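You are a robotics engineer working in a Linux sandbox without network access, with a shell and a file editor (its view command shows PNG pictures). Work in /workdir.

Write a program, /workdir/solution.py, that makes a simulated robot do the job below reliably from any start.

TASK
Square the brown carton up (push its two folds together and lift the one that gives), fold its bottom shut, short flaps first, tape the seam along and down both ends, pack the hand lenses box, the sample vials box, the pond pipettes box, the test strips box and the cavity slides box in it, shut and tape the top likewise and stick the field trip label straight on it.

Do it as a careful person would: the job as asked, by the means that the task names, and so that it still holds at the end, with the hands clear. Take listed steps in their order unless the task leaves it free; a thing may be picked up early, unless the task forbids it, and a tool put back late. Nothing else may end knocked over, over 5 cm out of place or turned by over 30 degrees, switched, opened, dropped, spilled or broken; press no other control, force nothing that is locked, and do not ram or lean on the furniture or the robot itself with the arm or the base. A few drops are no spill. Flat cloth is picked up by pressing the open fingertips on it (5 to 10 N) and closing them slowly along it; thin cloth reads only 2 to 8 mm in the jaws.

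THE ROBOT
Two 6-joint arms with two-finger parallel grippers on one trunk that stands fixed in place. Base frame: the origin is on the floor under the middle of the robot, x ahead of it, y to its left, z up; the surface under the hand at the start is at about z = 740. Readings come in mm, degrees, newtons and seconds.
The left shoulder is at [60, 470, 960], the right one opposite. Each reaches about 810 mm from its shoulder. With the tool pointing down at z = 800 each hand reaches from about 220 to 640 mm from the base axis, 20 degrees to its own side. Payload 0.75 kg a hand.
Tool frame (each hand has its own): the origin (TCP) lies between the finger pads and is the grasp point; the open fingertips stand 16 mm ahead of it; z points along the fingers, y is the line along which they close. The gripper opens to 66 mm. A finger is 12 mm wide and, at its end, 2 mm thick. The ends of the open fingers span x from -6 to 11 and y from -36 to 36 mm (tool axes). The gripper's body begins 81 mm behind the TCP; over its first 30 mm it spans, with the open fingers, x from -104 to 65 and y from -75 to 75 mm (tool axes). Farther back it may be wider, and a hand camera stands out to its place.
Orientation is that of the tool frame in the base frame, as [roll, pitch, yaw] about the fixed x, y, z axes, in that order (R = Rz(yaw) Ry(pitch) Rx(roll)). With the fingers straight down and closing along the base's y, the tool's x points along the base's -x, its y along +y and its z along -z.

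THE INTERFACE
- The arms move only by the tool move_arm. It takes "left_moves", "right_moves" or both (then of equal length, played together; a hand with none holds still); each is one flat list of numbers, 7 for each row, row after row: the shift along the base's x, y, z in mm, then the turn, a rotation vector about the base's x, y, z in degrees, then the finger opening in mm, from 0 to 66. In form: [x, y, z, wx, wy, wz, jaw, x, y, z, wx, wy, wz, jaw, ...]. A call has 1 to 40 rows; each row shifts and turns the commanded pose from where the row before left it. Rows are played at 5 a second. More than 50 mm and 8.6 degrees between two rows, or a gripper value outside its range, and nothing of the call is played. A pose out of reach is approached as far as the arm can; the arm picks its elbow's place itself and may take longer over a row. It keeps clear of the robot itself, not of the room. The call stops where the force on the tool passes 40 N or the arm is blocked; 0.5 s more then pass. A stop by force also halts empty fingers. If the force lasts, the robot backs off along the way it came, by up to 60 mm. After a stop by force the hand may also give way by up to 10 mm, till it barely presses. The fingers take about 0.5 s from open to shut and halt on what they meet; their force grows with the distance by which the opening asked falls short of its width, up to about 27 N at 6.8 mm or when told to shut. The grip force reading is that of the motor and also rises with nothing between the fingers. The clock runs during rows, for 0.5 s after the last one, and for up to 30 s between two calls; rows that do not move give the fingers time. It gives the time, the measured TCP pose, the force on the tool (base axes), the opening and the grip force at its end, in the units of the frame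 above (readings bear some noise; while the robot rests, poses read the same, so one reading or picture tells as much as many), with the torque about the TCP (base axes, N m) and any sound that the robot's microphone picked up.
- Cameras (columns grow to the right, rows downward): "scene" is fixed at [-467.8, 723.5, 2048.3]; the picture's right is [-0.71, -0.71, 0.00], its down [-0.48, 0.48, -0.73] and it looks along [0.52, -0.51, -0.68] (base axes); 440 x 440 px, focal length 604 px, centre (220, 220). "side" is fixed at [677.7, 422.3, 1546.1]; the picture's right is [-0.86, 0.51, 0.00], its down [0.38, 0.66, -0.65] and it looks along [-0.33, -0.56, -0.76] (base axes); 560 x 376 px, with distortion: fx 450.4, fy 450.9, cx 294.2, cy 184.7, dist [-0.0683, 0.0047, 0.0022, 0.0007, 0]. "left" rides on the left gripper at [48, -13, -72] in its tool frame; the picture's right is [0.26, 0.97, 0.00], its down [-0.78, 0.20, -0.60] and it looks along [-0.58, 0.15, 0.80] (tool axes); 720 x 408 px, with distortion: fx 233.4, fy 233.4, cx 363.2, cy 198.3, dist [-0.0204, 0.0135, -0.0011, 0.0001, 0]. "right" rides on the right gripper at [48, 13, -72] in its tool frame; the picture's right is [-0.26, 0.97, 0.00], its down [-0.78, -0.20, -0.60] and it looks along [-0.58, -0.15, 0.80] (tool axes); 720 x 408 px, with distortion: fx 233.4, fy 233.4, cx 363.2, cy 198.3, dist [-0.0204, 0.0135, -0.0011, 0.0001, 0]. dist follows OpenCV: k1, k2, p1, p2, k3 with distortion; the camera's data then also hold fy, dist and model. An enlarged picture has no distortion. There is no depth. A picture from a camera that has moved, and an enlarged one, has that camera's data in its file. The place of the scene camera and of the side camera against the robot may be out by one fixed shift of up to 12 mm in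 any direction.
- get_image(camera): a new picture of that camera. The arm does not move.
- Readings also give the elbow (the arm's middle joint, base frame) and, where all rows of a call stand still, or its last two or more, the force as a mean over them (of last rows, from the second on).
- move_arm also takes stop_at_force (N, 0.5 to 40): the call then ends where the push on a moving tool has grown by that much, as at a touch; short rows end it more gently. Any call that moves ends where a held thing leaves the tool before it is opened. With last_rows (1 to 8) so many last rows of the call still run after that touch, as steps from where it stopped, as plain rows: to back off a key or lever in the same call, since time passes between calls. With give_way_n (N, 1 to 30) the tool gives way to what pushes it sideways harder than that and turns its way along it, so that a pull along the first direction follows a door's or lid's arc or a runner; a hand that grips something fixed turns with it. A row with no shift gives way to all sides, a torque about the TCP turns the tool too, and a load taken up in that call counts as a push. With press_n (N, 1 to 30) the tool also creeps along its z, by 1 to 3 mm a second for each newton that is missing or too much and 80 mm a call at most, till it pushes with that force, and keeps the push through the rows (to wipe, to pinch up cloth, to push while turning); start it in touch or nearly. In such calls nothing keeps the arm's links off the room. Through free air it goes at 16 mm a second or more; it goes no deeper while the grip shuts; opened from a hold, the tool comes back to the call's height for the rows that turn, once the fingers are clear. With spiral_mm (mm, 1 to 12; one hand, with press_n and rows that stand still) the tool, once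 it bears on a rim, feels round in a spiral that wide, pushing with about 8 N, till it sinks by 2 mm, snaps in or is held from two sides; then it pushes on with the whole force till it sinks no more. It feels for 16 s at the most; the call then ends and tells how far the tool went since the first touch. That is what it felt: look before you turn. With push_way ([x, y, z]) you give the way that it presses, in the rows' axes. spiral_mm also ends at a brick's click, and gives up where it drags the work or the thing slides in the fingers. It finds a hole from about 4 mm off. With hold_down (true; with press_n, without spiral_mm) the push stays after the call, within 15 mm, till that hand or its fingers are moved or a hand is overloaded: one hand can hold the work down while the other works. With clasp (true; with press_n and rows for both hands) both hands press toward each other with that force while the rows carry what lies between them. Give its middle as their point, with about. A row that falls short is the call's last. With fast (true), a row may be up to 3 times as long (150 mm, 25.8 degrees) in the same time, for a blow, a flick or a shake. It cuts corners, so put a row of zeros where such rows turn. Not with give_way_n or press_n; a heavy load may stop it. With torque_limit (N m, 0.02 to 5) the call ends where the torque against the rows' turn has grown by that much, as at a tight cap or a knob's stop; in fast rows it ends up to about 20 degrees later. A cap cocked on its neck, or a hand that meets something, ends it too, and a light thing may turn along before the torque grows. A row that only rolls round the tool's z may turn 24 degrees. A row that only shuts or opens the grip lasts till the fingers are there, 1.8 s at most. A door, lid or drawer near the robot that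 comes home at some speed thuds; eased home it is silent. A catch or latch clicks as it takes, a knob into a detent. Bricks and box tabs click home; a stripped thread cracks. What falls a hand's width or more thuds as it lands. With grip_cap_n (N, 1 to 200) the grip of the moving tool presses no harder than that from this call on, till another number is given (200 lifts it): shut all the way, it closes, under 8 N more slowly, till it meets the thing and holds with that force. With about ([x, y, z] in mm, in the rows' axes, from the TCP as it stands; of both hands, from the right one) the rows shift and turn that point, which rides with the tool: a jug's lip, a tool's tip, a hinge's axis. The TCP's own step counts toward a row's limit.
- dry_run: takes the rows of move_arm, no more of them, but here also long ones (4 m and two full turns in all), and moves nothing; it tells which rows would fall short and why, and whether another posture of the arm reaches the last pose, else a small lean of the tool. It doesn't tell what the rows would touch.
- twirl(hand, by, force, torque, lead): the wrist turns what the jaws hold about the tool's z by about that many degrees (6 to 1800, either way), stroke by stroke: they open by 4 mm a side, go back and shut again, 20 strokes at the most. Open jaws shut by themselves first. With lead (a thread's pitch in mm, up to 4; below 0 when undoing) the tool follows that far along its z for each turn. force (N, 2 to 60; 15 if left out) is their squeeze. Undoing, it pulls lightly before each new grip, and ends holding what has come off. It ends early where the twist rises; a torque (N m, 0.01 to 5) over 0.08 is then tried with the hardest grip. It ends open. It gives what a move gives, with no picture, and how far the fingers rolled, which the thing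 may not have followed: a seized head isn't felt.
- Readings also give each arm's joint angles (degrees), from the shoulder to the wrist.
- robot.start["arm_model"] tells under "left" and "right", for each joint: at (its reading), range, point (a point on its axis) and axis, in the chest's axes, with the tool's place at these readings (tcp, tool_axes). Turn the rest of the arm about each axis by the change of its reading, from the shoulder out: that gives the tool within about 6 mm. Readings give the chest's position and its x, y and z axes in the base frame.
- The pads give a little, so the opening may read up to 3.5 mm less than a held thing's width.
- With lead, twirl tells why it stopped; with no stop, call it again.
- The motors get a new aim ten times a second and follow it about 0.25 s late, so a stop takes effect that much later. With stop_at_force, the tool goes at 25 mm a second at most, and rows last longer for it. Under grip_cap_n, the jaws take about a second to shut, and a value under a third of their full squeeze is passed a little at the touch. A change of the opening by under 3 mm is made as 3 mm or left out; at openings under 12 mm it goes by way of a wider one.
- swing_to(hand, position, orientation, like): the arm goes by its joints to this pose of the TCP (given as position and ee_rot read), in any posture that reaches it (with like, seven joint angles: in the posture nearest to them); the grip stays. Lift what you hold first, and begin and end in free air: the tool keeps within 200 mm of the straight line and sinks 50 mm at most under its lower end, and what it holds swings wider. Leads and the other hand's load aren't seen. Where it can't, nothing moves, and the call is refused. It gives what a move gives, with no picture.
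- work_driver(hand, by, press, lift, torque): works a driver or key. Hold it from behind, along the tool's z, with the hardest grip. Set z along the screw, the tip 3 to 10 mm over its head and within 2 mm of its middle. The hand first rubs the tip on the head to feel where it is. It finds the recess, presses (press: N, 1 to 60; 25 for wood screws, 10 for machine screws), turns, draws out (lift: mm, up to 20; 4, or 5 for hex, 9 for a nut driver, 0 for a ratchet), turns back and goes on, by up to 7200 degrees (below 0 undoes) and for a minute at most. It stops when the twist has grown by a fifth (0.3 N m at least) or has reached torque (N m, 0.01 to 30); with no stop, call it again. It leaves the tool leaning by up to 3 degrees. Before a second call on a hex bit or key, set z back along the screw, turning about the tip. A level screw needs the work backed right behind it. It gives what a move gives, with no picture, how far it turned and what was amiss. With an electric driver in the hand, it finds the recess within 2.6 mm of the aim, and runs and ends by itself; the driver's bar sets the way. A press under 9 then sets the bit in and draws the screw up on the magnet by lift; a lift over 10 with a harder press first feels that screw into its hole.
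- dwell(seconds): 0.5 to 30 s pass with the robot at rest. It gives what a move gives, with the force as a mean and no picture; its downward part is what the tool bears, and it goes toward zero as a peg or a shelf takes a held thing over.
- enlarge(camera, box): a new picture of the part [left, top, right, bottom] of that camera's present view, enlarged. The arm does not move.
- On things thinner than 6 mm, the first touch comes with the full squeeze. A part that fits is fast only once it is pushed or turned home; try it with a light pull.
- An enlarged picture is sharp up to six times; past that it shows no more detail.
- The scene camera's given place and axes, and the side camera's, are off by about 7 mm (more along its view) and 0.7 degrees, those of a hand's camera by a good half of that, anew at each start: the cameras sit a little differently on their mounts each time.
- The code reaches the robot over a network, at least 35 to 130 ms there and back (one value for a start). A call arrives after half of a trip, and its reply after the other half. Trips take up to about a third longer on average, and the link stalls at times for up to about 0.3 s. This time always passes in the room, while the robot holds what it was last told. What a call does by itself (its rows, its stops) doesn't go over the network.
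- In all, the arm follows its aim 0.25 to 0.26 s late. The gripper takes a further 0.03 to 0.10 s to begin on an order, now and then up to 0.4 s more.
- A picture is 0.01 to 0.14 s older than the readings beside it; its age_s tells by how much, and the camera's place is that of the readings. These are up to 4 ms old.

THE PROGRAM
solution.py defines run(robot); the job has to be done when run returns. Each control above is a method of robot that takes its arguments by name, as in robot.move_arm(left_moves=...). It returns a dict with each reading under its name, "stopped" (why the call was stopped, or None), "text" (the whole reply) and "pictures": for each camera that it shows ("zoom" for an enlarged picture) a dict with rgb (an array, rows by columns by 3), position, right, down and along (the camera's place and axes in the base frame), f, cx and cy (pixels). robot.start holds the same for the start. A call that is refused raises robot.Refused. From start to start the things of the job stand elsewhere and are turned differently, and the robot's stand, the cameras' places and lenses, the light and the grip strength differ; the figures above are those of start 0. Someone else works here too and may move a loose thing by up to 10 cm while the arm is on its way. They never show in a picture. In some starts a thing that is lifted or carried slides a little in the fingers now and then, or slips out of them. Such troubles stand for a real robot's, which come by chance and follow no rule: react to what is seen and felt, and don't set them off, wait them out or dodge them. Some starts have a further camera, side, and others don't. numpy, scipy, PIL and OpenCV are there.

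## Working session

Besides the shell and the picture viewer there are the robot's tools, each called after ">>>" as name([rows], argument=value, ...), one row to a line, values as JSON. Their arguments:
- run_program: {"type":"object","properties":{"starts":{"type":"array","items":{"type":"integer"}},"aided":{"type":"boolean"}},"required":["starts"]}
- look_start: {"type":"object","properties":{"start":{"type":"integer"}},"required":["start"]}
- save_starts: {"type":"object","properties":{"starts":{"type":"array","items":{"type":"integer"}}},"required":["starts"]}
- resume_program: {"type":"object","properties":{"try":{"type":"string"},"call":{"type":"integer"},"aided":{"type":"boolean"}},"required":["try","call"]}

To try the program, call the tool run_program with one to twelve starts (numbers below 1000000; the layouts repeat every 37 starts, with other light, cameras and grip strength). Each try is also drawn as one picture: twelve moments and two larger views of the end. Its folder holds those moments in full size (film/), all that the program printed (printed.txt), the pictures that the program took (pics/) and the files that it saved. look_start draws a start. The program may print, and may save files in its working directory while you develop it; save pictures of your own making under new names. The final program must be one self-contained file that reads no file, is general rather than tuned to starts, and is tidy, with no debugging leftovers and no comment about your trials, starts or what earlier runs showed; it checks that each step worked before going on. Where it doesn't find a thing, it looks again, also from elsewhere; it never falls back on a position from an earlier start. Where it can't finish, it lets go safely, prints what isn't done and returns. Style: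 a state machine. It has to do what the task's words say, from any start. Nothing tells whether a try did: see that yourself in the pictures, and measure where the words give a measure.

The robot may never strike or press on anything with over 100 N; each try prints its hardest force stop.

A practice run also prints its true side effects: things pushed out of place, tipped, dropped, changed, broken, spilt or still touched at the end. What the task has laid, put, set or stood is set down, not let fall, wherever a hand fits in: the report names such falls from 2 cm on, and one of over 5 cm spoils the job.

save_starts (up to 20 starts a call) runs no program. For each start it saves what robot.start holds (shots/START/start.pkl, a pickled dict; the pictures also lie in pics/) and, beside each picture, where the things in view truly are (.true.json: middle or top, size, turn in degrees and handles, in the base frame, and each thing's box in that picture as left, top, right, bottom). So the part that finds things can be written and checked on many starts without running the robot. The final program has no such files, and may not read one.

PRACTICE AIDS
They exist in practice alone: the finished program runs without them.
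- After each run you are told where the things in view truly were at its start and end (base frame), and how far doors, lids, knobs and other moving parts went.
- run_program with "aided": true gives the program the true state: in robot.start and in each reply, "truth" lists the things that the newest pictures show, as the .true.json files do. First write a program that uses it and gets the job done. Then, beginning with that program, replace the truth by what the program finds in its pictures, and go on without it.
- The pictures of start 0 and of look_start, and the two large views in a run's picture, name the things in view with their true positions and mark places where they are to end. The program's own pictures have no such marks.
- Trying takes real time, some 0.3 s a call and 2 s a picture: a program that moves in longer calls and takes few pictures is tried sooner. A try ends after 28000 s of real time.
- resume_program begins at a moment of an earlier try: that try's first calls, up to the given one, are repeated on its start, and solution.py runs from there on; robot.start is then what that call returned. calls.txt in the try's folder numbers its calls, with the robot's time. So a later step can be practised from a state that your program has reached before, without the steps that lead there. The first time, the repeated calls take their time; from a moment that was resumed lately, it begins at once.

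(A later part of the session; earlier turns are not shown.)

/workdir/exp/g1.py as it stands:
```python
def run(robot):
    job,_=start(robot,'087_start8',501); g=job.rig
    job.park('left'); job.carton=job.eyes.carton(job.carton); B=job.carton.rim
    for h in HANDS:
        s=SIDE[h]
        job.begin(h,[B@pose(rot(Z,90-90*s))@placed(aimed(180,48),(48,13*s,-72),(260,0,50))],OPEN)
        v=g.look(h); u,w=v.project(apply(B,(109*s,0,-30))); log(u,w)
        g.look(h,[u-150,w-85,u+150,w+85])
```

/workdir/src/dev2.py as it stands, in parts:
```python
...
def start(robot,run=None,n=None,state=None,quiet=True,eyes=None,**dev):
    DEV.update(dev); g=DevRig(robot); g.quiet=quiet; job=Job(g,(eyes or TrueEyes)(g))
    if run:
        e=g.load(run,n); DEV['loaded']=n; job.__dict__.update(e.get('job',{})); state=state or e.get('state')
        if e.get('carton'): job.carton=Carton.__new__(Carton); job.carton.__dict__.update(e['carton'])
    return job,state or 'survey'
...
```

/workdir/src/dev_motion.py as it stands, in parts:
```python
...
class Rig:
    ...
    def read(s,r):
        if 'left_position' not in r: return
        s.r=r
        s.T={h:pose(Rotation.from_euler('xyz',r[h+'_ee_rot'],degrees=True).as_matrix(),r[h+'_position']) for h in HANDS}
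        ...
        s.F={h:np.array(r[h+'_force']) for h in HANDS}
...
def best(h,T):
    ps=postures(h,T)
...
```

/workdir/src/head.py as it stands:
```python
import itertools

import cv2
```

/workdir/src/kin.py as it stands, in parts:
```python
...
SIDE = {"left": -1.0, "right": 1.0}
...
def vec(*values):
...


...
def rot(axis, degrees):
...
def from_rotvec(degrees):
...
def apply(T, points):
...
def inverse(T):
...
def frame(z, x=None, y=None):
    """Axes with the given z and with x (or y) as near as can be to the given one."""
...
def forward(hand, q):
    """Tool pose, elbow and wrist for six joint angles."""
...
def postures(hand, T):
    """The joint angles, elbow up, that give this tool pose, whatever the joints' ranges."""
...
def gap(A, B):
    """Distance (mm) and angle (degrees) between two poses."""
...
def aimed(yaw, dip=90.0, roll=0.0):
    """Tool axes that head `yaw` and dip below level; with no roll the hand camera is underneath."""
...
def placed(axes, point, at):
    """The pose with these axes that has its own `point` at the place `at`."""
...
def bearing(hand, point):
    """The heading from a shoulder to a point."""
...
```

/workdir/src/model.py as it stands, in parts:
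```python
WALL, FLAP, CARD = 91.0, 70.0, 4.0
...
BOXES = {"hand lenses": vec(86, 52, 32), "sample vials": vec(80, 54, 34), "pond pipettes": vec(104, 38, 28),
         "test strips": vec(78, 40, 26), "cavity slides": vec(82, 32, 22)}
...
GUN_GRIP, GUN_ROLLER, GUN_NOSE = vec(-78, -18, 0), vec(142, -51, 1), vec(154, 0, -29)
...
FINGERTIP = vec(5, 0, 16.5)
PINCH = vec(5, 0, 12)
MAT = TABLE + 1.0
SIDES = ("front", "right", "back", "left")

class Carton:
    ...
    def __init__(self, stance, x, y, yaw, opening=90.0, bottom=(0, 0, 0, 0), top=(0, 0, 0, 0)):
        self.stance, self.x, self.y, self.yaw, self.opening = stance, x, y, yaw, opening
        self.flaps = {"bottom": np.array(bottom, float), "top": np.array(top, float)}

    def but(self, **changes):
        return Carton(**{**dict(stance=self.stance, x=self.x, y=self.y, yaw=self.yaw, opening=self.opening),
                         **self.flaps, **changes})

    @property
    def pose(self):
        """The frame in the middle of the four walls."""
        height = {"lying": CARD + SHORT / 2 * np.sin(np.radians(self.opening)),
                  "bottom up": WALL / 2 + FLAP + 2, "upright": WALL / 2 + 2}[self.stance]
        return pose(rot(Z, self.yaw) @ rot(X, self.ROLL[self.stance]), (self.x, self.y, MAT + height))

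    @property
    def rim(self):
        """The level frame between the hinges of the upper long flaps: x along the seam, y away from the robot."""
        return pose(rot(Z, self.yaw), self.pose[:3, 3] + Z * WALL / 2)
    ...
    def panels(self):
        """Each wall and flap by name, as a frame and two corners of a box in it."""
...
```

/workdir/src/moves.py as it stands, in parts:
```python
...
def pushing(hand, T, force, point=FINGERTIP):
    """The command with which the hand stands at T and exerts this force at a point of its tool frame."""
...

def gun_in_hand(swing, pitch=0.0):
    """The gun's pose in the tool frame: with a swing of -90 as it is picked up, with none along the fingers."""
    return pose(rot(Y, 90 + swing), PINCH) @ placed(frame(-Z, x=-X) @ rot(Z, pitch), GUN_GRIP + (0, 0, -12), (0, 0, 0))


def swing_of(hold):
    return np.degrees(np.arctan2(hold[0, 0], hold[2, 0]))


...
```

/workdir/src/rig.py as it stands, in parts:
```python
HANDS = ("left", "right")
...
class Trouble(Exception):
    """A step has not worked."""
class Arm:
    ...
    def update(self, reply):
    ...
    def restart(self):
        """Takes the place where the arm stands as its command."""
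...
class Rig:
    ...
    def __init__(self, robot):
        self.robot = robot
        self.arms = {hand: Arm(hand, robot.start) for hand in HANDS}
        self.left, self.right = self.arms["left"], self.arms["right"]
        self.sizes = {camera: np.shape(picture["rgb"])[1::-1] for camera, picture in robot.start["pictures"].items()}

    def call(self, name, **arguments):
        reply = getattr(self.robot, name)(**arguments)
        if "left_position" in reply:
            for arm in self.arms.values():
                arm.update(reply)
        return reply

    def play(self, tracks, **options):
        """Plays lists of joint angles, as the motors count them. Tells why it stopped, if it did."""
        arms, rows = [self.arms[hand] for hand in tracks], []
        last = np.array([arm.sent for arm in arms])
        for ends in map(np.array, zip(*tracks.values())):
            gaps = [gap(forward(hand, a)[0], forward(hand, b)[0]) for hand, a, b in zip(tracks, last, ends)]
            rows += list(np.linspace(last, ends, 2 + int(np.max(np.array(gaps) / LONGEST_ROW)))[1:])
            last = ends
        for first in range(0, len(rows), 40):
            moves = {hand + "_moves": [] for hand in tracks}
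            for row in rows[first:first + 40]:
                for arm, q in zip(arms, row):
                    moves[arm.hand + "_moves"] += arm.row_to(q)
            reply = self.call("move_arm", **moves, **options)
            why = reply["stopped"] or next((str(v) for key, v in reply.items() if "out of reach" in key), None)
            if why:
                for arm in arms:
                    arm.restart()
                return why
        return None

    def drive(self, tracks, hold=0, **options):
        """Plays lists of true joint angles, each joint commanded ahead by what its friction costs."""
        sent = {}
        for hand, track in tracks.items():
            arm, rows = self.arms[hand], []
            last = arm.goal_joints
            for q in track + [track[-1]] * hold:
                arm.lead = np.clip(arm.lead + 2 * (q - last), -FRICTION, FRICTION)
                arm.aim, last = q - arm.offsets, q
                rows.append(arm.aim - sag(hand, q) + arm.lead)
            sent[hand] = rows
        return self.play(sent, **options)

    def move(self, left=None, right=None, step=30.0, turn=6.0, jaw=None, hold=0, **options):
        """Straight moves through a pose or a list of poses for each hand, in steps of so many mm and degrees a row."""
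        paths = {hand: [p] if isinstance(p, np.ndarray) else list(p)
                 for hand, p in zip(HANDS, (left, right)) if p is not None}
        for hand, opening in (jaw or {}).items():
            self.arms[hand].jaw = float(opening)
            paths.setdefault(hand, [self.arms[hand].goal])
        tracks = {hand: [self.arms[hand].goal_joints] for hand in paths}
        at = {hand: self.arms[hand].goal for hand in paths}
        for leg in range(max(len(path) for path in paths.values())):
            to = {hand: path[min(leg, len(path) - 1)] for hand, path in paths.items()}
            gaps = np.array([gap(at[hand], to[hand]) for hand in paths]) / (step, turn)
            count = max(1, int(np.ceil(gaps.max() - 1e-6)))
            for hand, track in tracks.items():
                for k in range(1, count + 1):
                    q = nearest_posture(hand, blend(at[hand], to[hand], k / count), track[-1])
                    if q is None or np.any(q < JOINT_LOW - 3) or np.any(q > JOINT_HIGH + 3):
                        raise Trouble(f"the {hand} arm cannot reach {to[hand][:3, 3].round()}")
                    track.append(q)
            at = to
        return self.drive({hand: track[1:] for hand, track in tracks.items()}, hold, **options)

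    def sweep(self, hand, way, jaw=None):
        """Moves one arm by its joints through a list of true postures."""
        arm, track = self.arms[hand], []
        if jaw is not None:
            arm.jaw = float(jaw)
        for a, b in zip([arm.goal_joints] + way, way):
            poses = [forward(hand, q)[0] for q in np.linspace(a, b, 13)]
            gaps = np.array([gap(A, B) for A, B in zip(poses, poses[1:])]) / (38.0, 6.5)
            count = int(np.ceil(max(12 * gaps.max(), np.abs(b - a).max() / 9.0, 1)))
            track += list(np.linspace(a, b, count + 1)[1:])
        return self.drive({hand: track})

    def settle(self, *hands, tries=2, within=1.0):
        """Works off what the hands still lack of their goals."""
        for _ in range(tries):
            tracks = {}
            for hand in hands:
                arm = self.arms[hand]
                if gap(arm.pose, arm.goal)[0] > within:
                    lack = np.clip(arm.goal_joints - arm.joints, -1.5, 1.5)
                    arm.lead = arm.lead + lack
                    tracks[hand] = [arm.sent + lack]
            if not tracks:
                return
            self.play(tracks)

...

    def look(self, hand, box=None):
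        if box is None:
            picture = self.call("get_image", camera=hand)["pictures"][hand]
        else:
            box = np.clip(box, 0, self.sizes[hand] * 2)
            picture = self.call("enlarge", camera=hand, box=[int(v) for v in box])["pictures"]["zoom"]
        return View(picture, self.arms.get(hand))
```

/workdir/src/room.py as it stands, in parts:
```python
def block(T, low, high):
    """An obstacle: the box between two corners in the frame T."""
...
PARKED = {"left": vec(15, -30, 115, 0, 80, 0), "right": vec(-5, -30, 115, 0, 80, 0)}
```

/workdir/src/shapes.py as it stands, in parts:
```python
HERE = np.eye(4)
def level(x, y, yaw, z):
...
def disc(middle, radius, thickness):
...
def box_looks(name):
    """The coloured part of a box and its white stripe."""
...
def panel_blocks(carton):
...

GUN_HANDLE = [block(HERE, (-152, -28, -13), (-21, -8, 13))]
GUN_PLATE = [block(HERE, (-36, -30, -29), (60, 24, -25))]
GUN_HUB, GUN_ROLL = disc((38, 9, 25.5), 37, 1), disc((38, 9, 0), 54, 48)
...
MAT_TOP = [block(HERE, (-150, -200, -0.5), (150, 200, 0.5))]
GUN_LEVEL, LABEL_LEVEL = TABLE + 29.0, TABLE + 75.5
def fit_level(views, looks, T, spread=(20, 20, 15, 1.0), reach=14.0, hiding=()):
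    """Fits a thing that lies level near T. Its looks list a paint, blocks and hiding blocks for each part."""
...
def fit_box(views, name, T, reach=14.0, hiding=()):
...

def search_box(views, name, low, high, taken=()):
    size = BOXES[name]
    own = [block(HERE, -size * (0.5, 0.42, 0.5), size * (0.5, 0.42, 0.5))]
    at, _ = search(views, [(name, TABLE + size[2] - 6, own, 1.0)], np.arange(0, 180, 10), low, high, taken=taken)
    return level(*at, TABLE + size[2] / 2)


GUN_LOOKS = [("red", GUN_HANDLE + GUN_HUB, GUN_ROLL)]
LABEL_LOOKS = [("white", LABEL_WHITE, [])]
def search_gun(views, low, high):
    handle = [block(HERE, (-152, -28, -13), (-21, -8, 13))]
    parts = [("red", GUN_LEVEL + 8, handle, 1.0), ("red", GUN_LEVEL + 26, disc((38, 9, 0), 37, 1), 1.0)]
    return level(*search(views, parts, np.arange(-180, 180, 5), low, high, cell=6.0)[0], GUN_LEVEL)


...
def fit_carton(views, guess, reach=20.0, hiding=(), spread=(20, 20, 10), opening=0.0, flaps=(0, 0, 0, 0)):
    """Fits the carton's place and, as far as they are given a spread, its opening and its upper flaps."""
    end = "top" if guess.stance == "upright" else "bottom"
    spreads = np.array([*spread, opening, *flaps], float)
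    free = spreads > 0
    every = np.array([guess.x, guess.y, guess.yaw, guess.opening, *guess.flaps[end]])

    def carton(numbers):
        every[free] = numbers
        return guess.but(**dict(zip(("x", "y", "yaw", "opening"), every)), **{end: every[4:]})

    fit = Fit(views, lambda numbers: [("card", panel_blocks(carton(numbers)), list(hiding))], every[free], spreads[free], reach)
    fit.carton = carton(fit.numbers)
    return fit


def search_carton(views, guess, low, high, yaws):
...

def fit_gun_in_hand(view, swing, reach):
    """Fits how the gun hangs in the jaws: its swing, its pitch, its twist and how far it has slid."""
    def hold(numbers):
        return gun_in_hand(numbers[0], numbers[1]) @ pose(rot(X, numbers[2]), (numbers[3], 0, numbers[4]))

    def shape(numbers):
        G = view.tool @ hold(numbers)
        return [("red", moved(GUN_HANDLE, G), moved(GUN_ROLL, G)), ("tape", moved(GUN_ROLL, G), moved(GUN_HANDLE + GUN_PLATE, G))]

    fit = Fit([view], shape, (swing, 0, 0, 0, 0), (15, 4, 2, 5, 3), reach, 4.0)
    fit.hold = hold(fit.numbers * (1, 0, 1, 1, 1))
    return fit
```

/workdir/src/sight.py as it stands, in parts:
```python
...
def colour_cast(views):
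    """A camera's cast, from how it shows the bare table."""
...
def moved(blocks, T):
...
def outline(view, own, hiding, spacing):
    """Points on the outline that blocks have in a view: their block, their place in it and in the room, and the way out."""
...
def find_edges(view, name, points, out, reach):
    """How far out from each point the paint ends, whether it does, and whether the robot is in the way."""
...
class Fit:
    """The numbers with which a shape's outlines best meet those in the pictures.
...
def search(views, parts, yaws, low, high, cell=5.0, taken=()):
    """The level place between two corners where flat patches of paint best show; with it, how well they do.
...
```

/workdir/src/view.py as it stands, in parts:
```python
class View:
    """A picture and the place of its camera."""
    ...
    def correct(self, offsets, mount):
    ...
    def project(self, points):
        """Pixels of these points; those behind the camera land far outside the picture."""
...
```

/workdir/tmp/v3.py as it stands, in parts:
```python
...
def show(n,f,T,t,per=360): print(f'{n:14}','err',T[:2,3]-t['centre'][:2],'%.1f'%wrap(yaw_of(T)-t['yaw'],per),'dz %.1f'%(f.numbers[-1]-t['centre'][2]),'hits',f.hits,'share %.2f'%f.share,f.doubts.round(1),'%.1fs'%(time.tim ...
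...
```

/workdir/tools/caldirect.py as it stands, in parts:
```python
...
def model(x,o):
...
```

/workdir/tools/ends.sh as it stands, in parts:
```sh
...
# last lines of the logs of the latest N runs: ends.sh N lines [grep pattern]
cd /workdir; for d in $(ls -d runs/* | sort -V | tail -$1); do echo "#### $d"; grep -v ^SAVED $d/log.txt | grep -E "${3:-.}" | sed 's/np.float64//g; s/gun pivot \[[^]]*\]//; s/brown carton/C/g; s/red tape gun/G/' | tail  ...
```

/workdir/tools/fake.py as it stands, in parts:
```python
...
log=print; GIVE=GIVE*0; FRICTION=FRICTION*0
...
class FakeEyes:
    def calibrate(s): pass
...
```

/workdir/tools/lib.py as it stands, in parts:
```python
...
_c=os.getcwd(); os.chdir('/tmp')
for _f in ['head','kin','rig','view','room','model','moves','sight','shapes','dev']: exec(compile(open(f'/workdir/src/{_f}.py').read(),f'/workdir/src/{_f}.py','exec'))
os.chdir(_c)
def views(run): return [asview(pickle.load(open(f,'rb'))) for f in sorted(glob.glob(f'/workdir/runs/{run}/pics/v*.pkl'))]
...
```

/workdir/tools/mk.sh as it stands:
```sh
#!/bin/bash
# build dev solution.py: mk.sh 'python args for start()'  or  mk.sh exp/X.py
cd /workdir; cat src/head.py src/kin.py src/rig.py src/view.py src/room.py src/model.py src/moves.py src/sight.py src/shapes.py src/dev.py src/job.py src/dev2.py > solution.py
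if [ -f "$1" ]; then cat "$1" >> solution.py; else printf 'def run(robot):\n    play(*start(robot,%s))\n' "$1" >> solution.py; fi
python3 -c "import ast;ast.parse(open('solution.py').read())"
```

View /workdir/tmp/a.png

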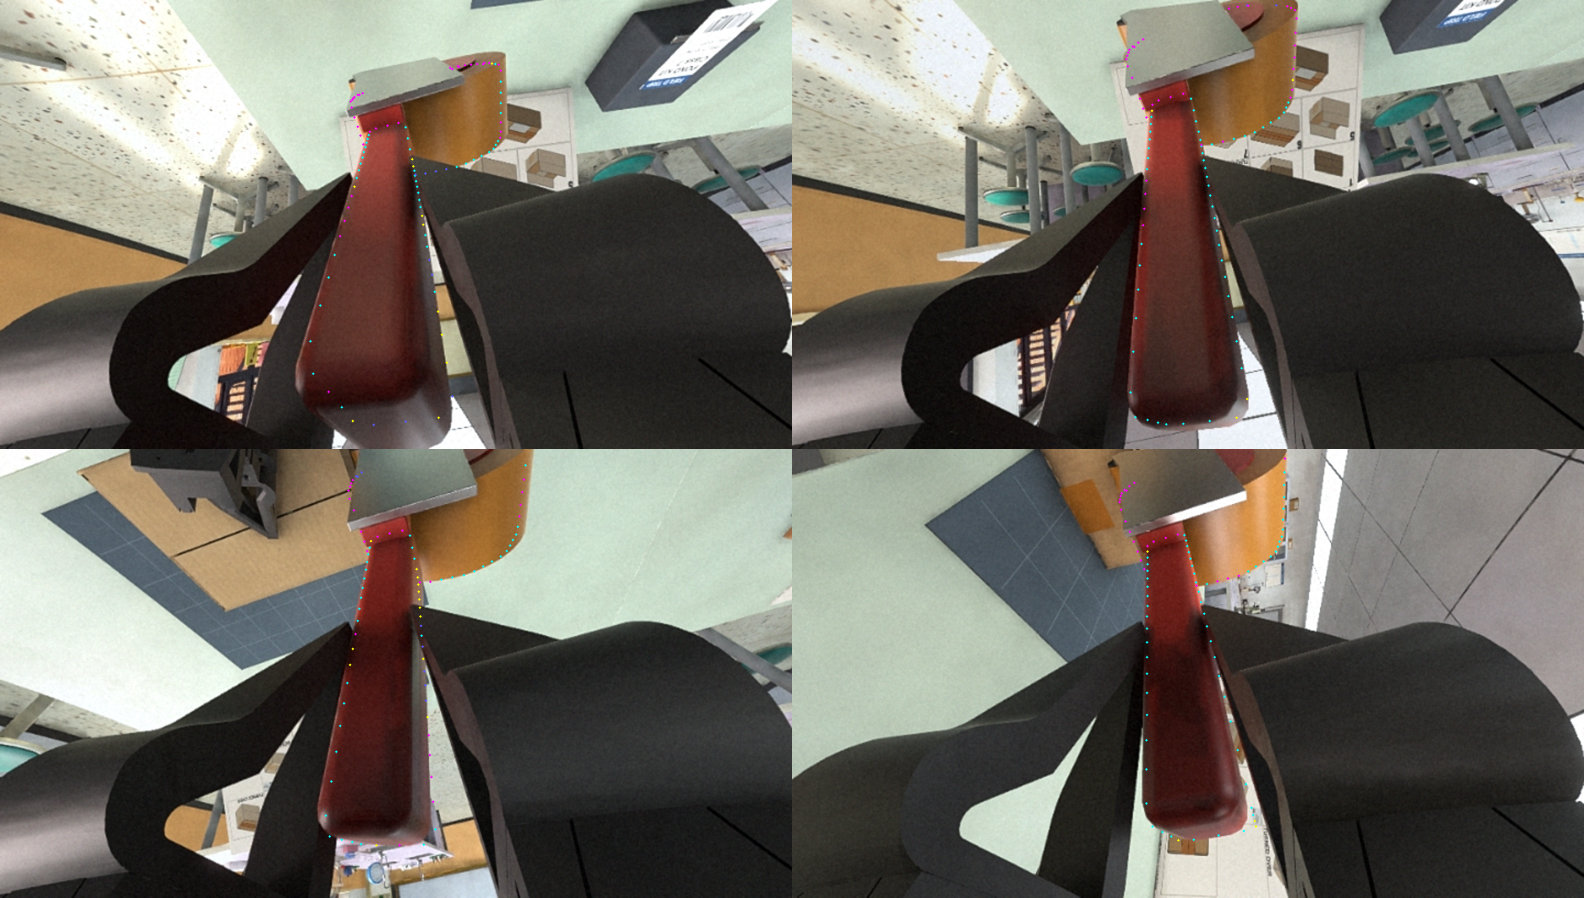

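```bash
cd /workdir && python3 - <<'E'
s=open('src/shapes.py').read()
s=s.replace("GUN_HANDLE = [block(HERE, (-152, -28, -13), (-21, -8, 13))]","GUN_HANDLE = [block(HERE, (-152, -30, -11), (-21, -6, 11)), block(HERE, (-152, -26, -15), (-21, -10, 15))]")
s=s.replace("GUN_PLATE = [block(HERE, (-36, -30, -29), (60, 24, -25))]","GUN_PLATE = [block(HERE, (-37, -40, -30), (130, 29, -24)), block(HERE, (-37, -30, -25), (-19, -6, -13))]")
s=s.replace('''("red", moved(GUN_HANDLE, G), moved(GUN_ROLL, G))''','''("red", moved(GUN_HANDLE, G), moved(GUN_ROLL + GUN_PLATE, G))''')
open('src/shapes.py','w').write(s)
E
python3 tmp/g1.py; python3 - <<'E'
exec(open('/workdir/tools/lib.py').read())
for h in HANDS: print(forward(h,PARKED[h])[0][:3,3])
V=views('087_start8'); print([(v.n,v.cam,v.rgb.shape,round(v.f)) for v in V[:4]])
E
```

```text
0447.pkl true -0.3 -0.4 w 21.6 fit [-2.  -2.1  0.7  9.  -0.4] 62 0.45 roller err [-6.1 -7.3 -1. ] [0.8 0.5 1.4 1.5 1.4]
0450.pkl true 10.4 -0.3 w 21.6 fit [ 8.3 -1.8  0.7 10.   0.1] 81 0.56 roller err [-8.1 -6.9  1.8] [1.  0.4 1.6 0.8 1.5]
0453.pkl true 13.1 -0.8 w 21.6 fit [11.3 -1.6  1.2  8.6 -0.4] 89 0.59 roller err [-5.8 -4.2  1.3] [1.1 0.5 1.7 0.8 1.5]
0457.pkl true 14.0 -0.8 w 21.6 fit [12.5 -1.9  1.8 15.4 -0.2] 110 0.83 roller err [-4.8 -4.4  1.3] [0.9 0.3 1.4 0.9 1.5]
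0460.pkl true 14.1 -1.0 w 21.6 fit [12.1 -1.3  0.6 14.9 -1.7] 64 0.50 roller err [-5.7 -1.   1.3] [1.1 0.6 1.6 0.8 1.5]
0463.pkl true 15.6 6.1 w 22.7 fit [15.6  5.1  0.3 13.2  0.1] 65 0.54 roller err [-0.9 -4.8 -2.7] [1.2 0.7 1.7 0.8 1.5]
0466.pkl true 16.2 6.3 w 22.7 fit [14.4  4.4  0.4 13.7 -0.4] 77 0.58 roller err [-6.6 -8.9 -0.6] [1.  0.5 1.6 0.8 1.5]
0469.pkl true 15.6 0.4 w 21.6 fit [13.2 -1.   0.3 14.6 -1.5] 95 0.78 roller err [-8.6 -5.9 -1. ] [1.  0.4 1.4 0.9 1.7]
0475.pkl true 14.7 3.2 w 22.1 fit [15.4  3.3  0.8 15.2  1.3] 124 0.91 roller err [ 1.5  1.1 -0.5] [0.8 0.3 1.3 0.8 1.3]
0480.pkl true 14.8 -1.5 w 21.6 fit [14.7 -2.1 -0.7 15.2  1.6] 115 0.85 roller err [-3.2 -1.4 -1.2] [0.9 0.3 1.2 0.8 1.3]
0483.pkl true 14.5 -2.2 w 21.8 fit [13.8 -3.1 -0.7 15.3  1.2] 118 0.86 roller err [-4.9 -2.6 -1.3] [0.9 0.3 1.2 0.8 1.3]
0486.pkl true 14.3 -1.8 w 21.8 fit [14.3 -3.1 -0.9 15.4  2.1] 119 0.89 roller err [-3.7 -4.  -2.1] [0.9 0.3 1.2 0.8 1.3]
0489.pkl true 14.9 -4.1 w 22.1 fit [14.9 -5.1 -1.3 14.9  3.9] 106 0.85 roller err [-5.  -3.4 -1.8] [1.  0.3 1.3 0.9 1.5]
0492.pkl true 14.2 -4.4 w 22.1 fit [14.3 -5.4 -1.7 15.3  3.3] 107 0.84 roller err [-4.7 -3.8 -0.9] [1.1 0.3 1.4 0.9 1.6]
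0498.pkl true 18.6 -1.5 w 21.8 fit [19.6 -1.3 -1.1 15.8  4.4] 93 0.65 roller err [-1.1  0.7  0.2] [1.  0.4 1.5 0.8 1.4]
[ 303.6  404.7 1082.7]
[ 311.2 -492.  1082.7]
[(441, 'right', (408, 720, 3), 233), (446, 'side', (375, 560, 3), 1679), (447, 'right', (408, 720, 3), 233), (449, 'side', (375, 560, 3), 1662)]
```

```bash
cd /workdir && cat runs/08[5-9]*/log.txt | grep -o "heard=.*" | sort | uniq -c | sort -rn | head -12; cat runs/0[5-9]*/log.txt | grep -E "^[0-9]+ t" | sed -E 's/^.* w[0-9.]+ //' | grep -v "^heard" | grep -v '^$' | sed -E 's/[0-9.]+/N/g' | cut -c1-200 | sort | uniq -c | sort -rn | head -14; grep -E "heard|gun pivot" runs/085_start8/log.txt runs/084_start8/log.txt | sed 's/gun pivot \[[^]]*\]//; s/np.float64//g' | cut -c1-200 | head -40
```

```text
      1 heard=thud
      1 heard=snap, rip
      1 heard=snap
      1 heard=rip, snap, rip
      1 heard=rip, rip, rip, rip, rip
     41  heard=rip
     11  heard=snap
      8  left hand out of reach, approached as far as the arm can=row N (row N: the arm would meet the robot's body; short by N mm and N degrees)
      5 stopped in row N (left hand): the force on the tool passed its limit at N N (the readings are from after the stop); the commanded pose is now the measured one
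      4  heard=rip, rip, rip, rip, rip
      4  heard=rip, rip, rip, rip
      3 stopped in row N (right hand): the force on the tool passed its limit at N N (the readings are from after the stop); the commanded pose is now the measured one
      3  heard=rip, rip
      2 stopped in row N (right hand): the held thing left the tool; the commanded pose is now the measured one
      2 stopped in row N (right hand): the arm was blocked; the commanded pose is now the measured one
      2  heard=thud
      1 stopped in row N (left hand): the held thing left the tool; the commanded pose is now the measured one
      1 stopped in row N (left hand): the force on the tool changed by as much as was asked; the commanded pose now lies on the row's line, as far along as the tool got
      1  right hand out of reach, approached as far as the arm can=row N (row N: joint N at its end (N is at the shoulder); short by N mm and N degrees)
runs/085_start8/log.txt:    swing 17.5 pitch -1.6 w 21.8 roller [ 564.8 -555.5  796.8] carton [260.0, -160.0, 858.0]
runs/085_start8/log.txt:422 t719 r p[ 436.6 -314.9  874.1] e[-1.2 -1.2 -1.1] F[-4.  1.  3.] w44.8  heard=thud
runs/084_start8/log.txt:    swing 4.3 pitch -0.4 w 21.6 roller [ 548.2 -550.3  857.5] carton [255.0, -159.0, 858.0]
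runs/084_start8/log.txt:    swing 6.5 pitch -0.5 w 21.6 roller [ 562.  -547.9  866.5] carton [255.0, -159.0, 858.0]
runs/084_start8/log.txt:    swing 14.3 pitch -0.1 w 21.6 roller [ 555.3 -547.6  862. ] carton [255.0, -159.0, 858.0]
runs/084_start8/log.txt:    swing 14.8 pitch -0.4 w 21.6 roller [-144.7   -2.2  -22.7] carton [255.0, -159.0, 858.0]
runs/084_start8/log.txt:(-129.0, -46, 83)    swing 14.4 pitch -1.0 w 21.6 roller [-127.7    1.   -44. ] carton [255.0, -159.0, 858.0]
runs/084_start8/log.txt:184 t297 r p[ 313.   -34.2 1099.3] e[-6.2  7.3 -5.1] F[ -5.  -8. -10.] w22.7  heard=rip
runs/084_start8/log.txt:(-121.0, -46, 83, 6)    swing 15.6 pitch 6.1 w 22.7 roller [-121.     1.3  -46.3] carton [258.0, -159.0, 858.0]
runs/084_start8/log.txt:186 t300 r p[ 313.4  -53.1 1136.8] e[-6.4  9.7 -9.3] F[ 9. 22.  4.] w22.7  heard=rip
runs/084_start8/log.txt:(-121.0, -4, 78, 6)    swing 15.2 pitch 6.1 w 22.7 roller [-120.8    1.6   -8.5] carton [258.0, -159.0, 858.0]
runs/084_start8/log.txt:188 t304 r p[ 313.4 -102.1 1156.5] e[ 0.1  0.3 -0.5] F[ 6. 10.  8.] w21.6  heard=rip
runs/084_start8/log.txt:(-86, 14.0, 75, 6, 85)    swing 15.2 pitch 1.2 w 21.6 roller [-90.6  -0.7  12.4] carton [258.0, -159.0, 858.0]
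runs/084_start8/log.txt:193 t317 r p[ 333.  -469.9 1008. ] e[-0.8  1.1 -0.7] F[-4.  5.  1.] w22.1  heard=rip, rip, rip, rip, rip, rip
runs/084_start8/log.txt:(90, 14.0, 14, 6, 90)    swing 14.4 pitch 3.1 w 22.1 roller [87.4 -1.4 12.1] carton [259.0, -160.0, 858.0]
runs/084_start8/log.txt:(127, -20, 12)    swing 14.7 pitch -1.2 w 21.6 roller [124.2   0.4 -20.2] carton [260.0, -160.0, 858.0]
runs/084_start8/log.txt:199 t324 r p[ 334.8 -503.2  962.8] e[ 0.5 -4.9 -6.6] F[  5.  -9. -10.] w22.7  heard=rip
runs/084_start8/log.txt:(121.0, -26, 14, 4.5, 180)    swing 12.9 pitch -6.2 w 22.7 roller [119.5   7.9 -30.9] carton [260.0, -160.0, 858.0]
runs/084_start8/log.txt:(121.0, -50, 25, 4.5, 180)    swing 12.9 pitch -6.6 w 22.7 roller [120.8   8.4 -53.3] carton [260.0, -160.0, 858.0]
runs/084_start8/log.txt:203 t331 r p[ 326.8 -369.2 1079.4] e[  2.  -12.4  -3.2] F[ 1. -8. -4.] w22.7  heard=snap
runs/084_start8/log.txt:(123.0, -54, 62, 4.5, 180)    swing 12.7 pitch -6.5 w 22.7 roller [127.1  14.7 -51.1] carton [262.0, -160.0, 858.0]
runs/084_start8/log.txt:(181.0, 20, 70)    swing 12.5 pitch -5.9 w 22.7 roller [198.5   8.7  13.7] carton [262.0, -160.0, 858.0]
```

```bash
cd /workdir && mkdir -p old && cp -r src old/src_ctx5 && python3 - <<'E'
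s=open('src/rig.py').read()
s=s.replace('''        self.sizes = {camera: np.shape(picture["rgb"])[1::-1] for camera, picture in robot.start["pictures"].items()}

    def call(self, name, **arguments):
        reply = getattr(self.robot, name)(**arguments)
        if "left_position" in reply:
            for arm in self.arms.values():
                arm.update(reply)
        return reply
''','''        self.sounds = []

    def call(self, name, **arguments):
        try:
            reply = getattr(self.robot, name)(**arguments)
        except self.robot.Refused as refusal:
            raise Trouble(f"a call was refused: {refusal}") from None
        if "left_position" in reply:
            for arm in self.arms.values():
                arm.update(reply)
        self.sounds += re.findall("[a-z]+", str(reply.get("heard", "")))
        return reply
''')
s=s.replace('''"""Plays lists of joint angles, as the motors count them. Tells why it stopped, if it did."""''','''"""Plays lists of joint angles, as the motors count them."""''')
s=s.replace('''                    arm.restart()
                return why
        return None
''','''                    arm.restart()
                raise Trouble(f"a move fell short: {why}")
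''')
s=s.replace("        return self.play(sent, **options)","        self.play(sent, **options)")
s=s.replace("        return self.drive({hand: track[1:] for","        self.drive({hand: track[1:] for")
a=s.index("    def sweep(self"); b=s.index("    def settle(")
s=s[:a]+'''    def sweep(self, ways, hold=0):
        """Moves arms by their joints through lists of true postures."""
        tracks = {hand: [self.arms[hand].goal_joints] for hand in ways}
        for ends in zip(*ways.values()):
            count = 1.0
            for (hand, track), end in zip(tracks.items(), ends):
                poses = [forward(hand, q)[0] for q in np.linspace(track[-1], end, 13)]
                gaps = np.array([gap(A, B) for A, B in zip(poses, poses[1:])]) / (38.0, 6.5)
                count = max(count, 12 * gaps.max(), np.abs(end - track[-1]).max() / 9.0)
            for track, end in zip(tracks.values(), ends):
                track += list(np.linspace(track[-1], end, int(np.ceil(count)) + 1)[1:])
        self.drive({hand: track[1:] for hand, track in tracks.items()}, hold)

'''+s[b:]
a=s.index("    def look(self")
s=s[:a]+'''    def look(self, camera, box=None):
        if box is None:
            picture = self.call("get_image", camera=camera)["pictures"][camera]
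        else:
            picture = self.call("enlarge", camera=camera, box=[int(v) for v in box])["pictures"]["zoom"]
        return View(picture, self.arms.get(camera))
'''
open('src/rig.py','w').write(s)
open('src/head.py','w').write('''"""Sets up a carton, packs five boxes in it, tapes it shut and labels it."""
import collections
import itertools
import re
''')
s=open('src/kin.py').read()
s=s.replace("import itertools\n","",1)
open('src/kin.py','w').write(s)
s=open('src/shapes.py').read()
a=s.index("def fit_gun_in_hand")
s=s[:a]+'''def likeliest_flaps(views, guess):
    """The carton with each upper flap at the angle at which its outline shows best."""
    def showing(carton, side):
        blocks = dict(zip(carton.panels(), panel_blocks(carton)))
        flap, score = list(blocks).index((side, carton.end)), 0.0
        for view in views:
            part, _, points, out = outline(view, list(blocks.values()), [], 7.0)
            if np.sum(part == flap) > 2:
                _, found, covered, _ = find_edges(view, "card", points[part == flap], out[part == flap], 7.0)
                score += found.sum() - 0.7 * np.sum(~found & ~covered)
        return score

    for k in (0, 2, 1, 3):
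        angles = guess.flaps[guess.end]
        tried = [guess.with_flaps(np.where(np.arange(4) == k, a, angles)) for a in [angles[k], *range(-70, 91, 10)]]
        scores = [showing(carton, SIDES[k]) for carton in tried]
        if max(scores) > scores[0] + 8:
            guess = tried[int(np.argmax(scores))]
    return guess


def fit_gun_in_hand(views, tool, guess, spread, reach):
    """Fits how the gun hangs in the jaws: its swing, its pitch, its twist and how far it has slid along and across."""
    def shape(numbers):
        G = tool @ gun_in_hand(*numbers)
        red, roll, plate = (moved(blocks, G) for blocks in (GUN_HANDLE + GUN_HUB, GUN_ROLL, GUN_PLATE))
        return [("red", red, roll + plate), ("tape", roll, red[:2] + plate)]

    return Fit(views, shape, guess, spread, reach, 4.0)


def fit_box_in_hand(views, name, T):
    """Fits how far a held box has slid and tipped in the jaws from the pose T."""
    def place(numbers):
        return T @ pose(rot(Y, numbers[0]), (numbers[1], numbers[2], numbers[3]))

    def shape(numbers):
        return [(name, *(moved(blocks, place(numbers)) for blocks in box_looks(name)))]

    fit = Fit(views, shape, np.zeros(4), (12, 10, 1.5, 4), 14.0, 4.0)
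    fit.pose = place(fit.numbers)
    return fit
'''
s=s.replace('''    end = "top" if guess.stance == "upright" else "bottom"
    spreads''','''    spreads''').replace("*guess.flaps[end]])","*guess.flaps[guess.end]])").replace('''every)), **{end: every[4:]})''','''every))).with_flaps(every[4:])''')
s=s.replace('''    handle = [block(HERE, (-152, -28, -13), (-21, -8, 13))]
    parts = [("red", GUN_LEVEL + 8, handle, 1.0), ("red", GUN_LEVEL + 26, disc((38, 9, 0), 37, 1), 1.0)]''','''    parts = [("red", GUN_LEVEL + 8, GUN_HANDLE, 1.0), ("red", GUN_LEVEL + 26, disc((38, 9, 0), 37, 1), 1.0)]''')
s=s.replace('''def search_box(views, name, low, high, taken=()):
    size = BOXES[name]
''','''def search_box(views, name, low, high, taken=()):
    size = BOXES[name]
''')
open('src/shapes.py','w').write(s)

s=open('src/model.py').read()
s=s.replace('''    @property
    def pose(self):
        """The frame in the middle''','''    def with_flaps(self, angles):
        return self.but(**{self.end: angles})

    @property
    def end(self):
        """Which end is the upper one."""
        return "top" if self.stance == "upright" else "bottom"

    @property
    def order(self):
        """Which of the upper flaps are the near, the far, the left and the right one."""
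        return [2, 0, 3, 1] if self.stance == "upright" else [0, 2, 3, 1]

    @property
    def upper(self):
        return dict(zip(("near", "far", "left", "right"), self.flaps[self.end][self.order]))

    def folded(self, **angles):
        """The carton with some of its upper flaps at other angles."""
        return self.with_flaps(np.array(list({**self.upper, **angles}.values()))[np.argsort(self.order)])

    @property
    def pose(self):
        """The frame in the middle''')
open('src/model.py','w').write(s)

s=open('src/moves.py').read()
s=s.replace('''def gun_in_hand(swing, pitch=0.0):
    """The gun's pose in the tool frame: with a swing of -90 as it is picked up, with none along the fingers."""
    return pose(rot(Y, 90 + swing), PINCH) @ placed(frame(-Z, x=-X) @ rot(Z, pitch), GUN_GRIP + (0, 0, -12), (0, 0, 0))


def swing_of(hold):
    return np.degrees(np.arctan2(hold[0, 0], hold[2, 0]))
''','''def gun_in_hand(swing, pitch=0.0, twist=0.0, along=0.0, across=0.0):
    """The gun's pose in the tool frame: with a swing of -90 as it is picked up, with none along the fingers."""
    axes = frame(-Z, x=-X) @ rot(Z, pitch) @ rot(X, twist)
    return pose(rot(Y, 90 + swing), PINCH) @ placed(axes, GUN_GRIP - (along, 0, 12 + across), (0, 0, 0))
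''')
s+='''

def label_grips():
    """Ways to pinch the label's free end, the plainest first, as the tool in the label's frame."""
    ways = itertools.product((26, 36, 46), (0, 18, -18, 34, -34, 50, -50, 66, -66), (90, -90))
    for dip, swerve, roll in sorted(ways, key=lambda way: way[0] / 8 + abs(way[1]) / 20):
        yield dip, placed(rot(X, -dip) @ aimed(90 + swerve, 0, roll), FINGERTIP, LABEL_PINCH)


def label_place(B, hand, w):
    """Where the label is to lie, with its pinched end toward this hand's side; B is the rim frame."""
    return B @ pose(rot(Z, 90 * SIDE[hand]), (0, w, CARD / 2))


def laying_label(L, grip, height):
    """The hand with the label's pinched end at this height over its place L, and the far end over its own."""
    length = 50 - LABEL_PINCH[1]
    return L @ pose(None, (0, length - np.sqrt(length ** 2 - min(height, 45) ** 2), height)) @ grip


def on_label(hand, L, y, z=0.0, force=0.0, x=0.0):
    """The shut fingers, nearly flat on the label at L, coming from this hand's side."""
    T = placed(aimed(bearing(hand, L[:3, 3]) + 10 * SIDE[hand], 32, 90), FINGERTIP, apply(L, (x, y, z + 1)))
    return pushing(hand, T, -force * Z)


def lookouts(hand, point):
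    """Poses from which a hand's camera has a point in sight beside the fingers."""
    for turn, dip, far in ((0, 60, 260), (30, 80, 260), (-30, 45, 300), (0, 40, 380)):
        yield placed(aimed(bearing(hand, point) + turn, dip), (-40, 0, far), point)
'''
open('src/moves.py','w').write(s)
s=open('src/model.py').read()
s=s.replace("PINCH = vec(5, 0, 12)\n","PINCH = vec(5, 0, 12)\nLABEL_PINCH = vec(0, -38, 0)\n")
open('src/model.py','w').write(s)
E
cat > src/eyes.py <<'E'


ANYWHERE = {"carton": ((150, -450), (640, 100)), "box": ((170, -420), (760, 480)),
            "gun": ((220, -780), (620, -330)), "label": ((400, -300), (800, 200))}


def round_about(point, reach=150):
    return np.asarray(point[:2]) - reach, np.asarray(point[:2]) + reach


class Eyes:
    """Finds the things in the pictures that were last taken. A finder gives None for what does not show."""

    def __init__(self, rig):
        self.rig, self.seen, self.casts, self.fixes = rig, [], {}, {}
        self.lenses = {camera: View(picture, rig.arms.get(camera)) for camera, picture in rig.robot.start["pictures"].items()}

    def look(self, camera, point=None, size=0.0):
        """A new picture: all of it, or a ball of this size round a point, enlarged. None if that is out of sight."""
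        lens, box = self.lenses[camera], None
        if camera in HANDS:
            arm = self.rig.arms[camera]
            lens.read_joints = arm.read_joints
            lens.correct(arm.offsets, arm.mount)
        if point is not None:
            middle, radius = lens.project(point), max(size / 2 * lens.f / np.linalg.norm(point - lens.eye), 30)
            box = np.clip([*(middle - radius), *(middle + radius)], 0, (lens.width, lens.height) * 2)
            if min(box[2:] - box[:2]) < min(radius * 0.6, 100):
                return None
        view = self.rig.look(camera, None if camera in HANDS and (point is None or radius > 90) else box)
        view.cast, view.place = self.casts.get(camera, view.cast), self.fixes.get(camera, HERE) @ view.place
        return view

    def glance(self, point, size, keep=False):
        """New pictures of a ball from all cameras whose places are known."""
        views = [self.look(camera, point, size) for camera in (*HANDS, *self.fixes)]
        self.seen = self.seen * keep + [view for view in views if view]

    def calibrate_hands(self):
        misses = calibrate(self.rig, self.seen)
        log("   cal", len(misses), np.median(misses), np.mean(misses < 1))  # dev
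        if np.mean(misses < 1.0) < 0.6:
            raise Trouble("the hand cameras' pictures do not agree")
        for hand in HANDS:
            self.casts[hand] = colour_cast([view for view in self.seen if view.hand == hand])
        for view in self.seen:
            view.cast, view.paints = self.casts[view.hand], {}

    def calibrate_fixed(self, parts, points):
        """Finds the true places of the fixed cameras from known things, which lie round these points."""
        for camera, lens in self.lenses.items():
            views = [] if camera in HANDS else [view for point in points for view in [self.look(camera, point, 560)] if view]
            if not views:
                continue
            self.casts[camera] = colour_cast(views)
            for view in views:
                view.cast, view.doubt = self.casts[camera], 0.1

            def error(numbers):
                return pose(from_rotvec(numbers[:3] / 20), lens.eye + numbers[3:]) @ pose(None, -lens.eye)

            def shape(numbers):
                return [(name, moved(own, error(numbers)), moved(hiding, error(numbers))) for name, own, hiding in parts]

            fit = Fit(views, shape, np.zeros(6), (14, 14, 14, 10, 10, 10), 55.0)
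            log("   fixed", camera, fit.numbers, fit.hits, round(fit.share, 2), fit.doubts)  # dev
            if fit.hits > 150 and fit.share > 0.4:
                self.fixes[camera] = inverse(error(fit.numbers))

    def table_edge(self, carton):
        """How far ahead the table begins; its mat lies square to it."""
        at, _ = search(self.seen, [("mat", MAT, MAT_TOP, 1.0)], [0], (100, -600), (760, 300))
        fit = fit_level(self.seen, [("mat", MAT_TOP, [])], level(*at, MAT - 0.5), (30, 30, 1, 0.3), 30, panel_blocks(carton))
        log("   mat", fit.numbers, fit.hits, round(fit.share, 2), fit.doubts)  # dev
        return fit.pose[0, 3] - 178.0 if fit.hits > 60 else None

    def first_good(self, fits, hits, share, doubt):
        """The first of these fits that has met enough of its outline to be sure of its place."""
        for fit in fits:
            self.last = fit  # dev
            if fit.hits >= hits and fit.share >= share and fit.doubts[:3].max() <= doubt:
                return fit
        return None

    def carton(self, guess, anywhere=False, opening=0.0, flaps=8.0, doubt=1.6):
        """The carton near the guess; opening and flaps tell by how many degrees those may be out."""
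        how = dict(opening=opening, flaps=np.full(4, flaps * (guess.stance != "lying")))

        def fits():
            if not anywhere:
                yield fit_carton(self.seen, likeliest_flaps(self.seen, guess) if flaps > 20 else guess, **how)
            yaws = np.arange(-150, -29, 5) if anywhere else guess.yaw + np.arange(-40, 41, 5)
            region = ANYWHERE["carton"] if anywhere else round_about((guess.x, guess.y))
            found = fit_carton(self.seen, search_carton(self.seen, guess, *region, yaws), 32.0, **how)
            yield fit_carton(self.seen, likeliest_flaps(self.seen, found.carton), **how) if flaps > 20 else found

        fit = self.first_good(fits(), 60, 0.55, doubt)
        return fit and fit.carton

    def box(self, name, guess, hiding):
        def fits():
            if guess is not None:
                yield fit_box(self.seen, name, guess, hiding=hiding)
                yield fit_box(self.seen, name, search_box(self.seen, name, *round_about(guess[:2, 3]), hiding), hiding=hiding)
            yield fit_box(self.seen, name, search_box(self.seen, name, *ANYWHERE["box"], hiding), hiding=hiding)

        fit = self.first_good(fits(), 25, 0.55, 2.5)
        return fit and fit.pose

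    def level_thing(self, kind, guess):
        """The gun or the label as it lies."""
        looks, seek, spread = {"gun": (GUN_LOOKS, search_gun, 1.0), "label": (LABEL_LOOKS, search_label, 4.0)}[kind]

        def fits():
            if guess is not None:
                yield fit_level(self.seen, looks, guess, (20, 20, 15, spread))
            yield fit_level(self.seen, looks, seek(self.seen, *ANYWHERE[kind]), (20, 20, 15, spread))

        fit = self.first_good(fits(), 40, 0.4, 2.0)
        return fit and (level(*fit.numbers) if kind == "label" else fit.pose)

    def gun_in_hand(self, guess, unsure=False):
        """The numbers of how the gun hangs in the right jaws."""
        tool = self.rig.right.pose
        self.glance(apply(tool, (20, 0, 100)), 380)
        starts = [np.add(guess, (by, 0, 0, 0, 0)) for by in ((0, -10, 10, -22) if unsure else (0,))]
        spread = (12, 4, 2, 6, 3) if unsure else (3, 4, 1, 3, 1.5)
        fits = [fit_gun_in_hand(self.seen, tool, start, spread, 20.0 if unsure else 12.0) for start in starts]
        fit = self.first_good(sorted(fits, key=lambda fit: -fit.hits), 40, 0.35, 2.5)
        return fit and fit.numbers

    def box_in_hand(self, hand, name, held):
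        """The tool's pose in the frame of the box that it holds."""
        view = self.look(hand)
        self.seen = [view]
        fits = [fit_box_in_hand(self.seen, name, view.tool @ inverse(held) @ pose(rot(Z, turn))) for turn in (0, 180)]
        turn = int(fits[1].hits > fits[0].hits)
        fit = self.first_good([fits[turn]], 15, 0.5, 6.0)
        return fit and inverse(fit.pose @ pose(rot(Z, 180 * turn))) @ view.tool
E
sed -i "s/'shapes','dev'/'shapes','eyes','dev'/" tools/lib.py tools/fake.py; sed -i 's#src/shapes.py#src/shapes.py src/eyes.py#' tools/mk.sh; head -8 src/kin.py
```

```text
import numpy as np
from scipy.spatial.transform import Rotation

X, Y, Z = np.eye(3)
SIDE = {"left": -1.0, "right": 1.0}
SHOULDER = {"left": np.array([60.0, 470.0, 960.0]), "right": np.array([60.0, -470.0, 960.0])}
UPPER_ARM, FOREARM, HAND = np.array([59.55, 0.0, 300.0]), 300.0, 199.8
JOINT_LOW = np.array([-175.0, -104.0, 2.0, -175.0, -105.0, -175.0])
```

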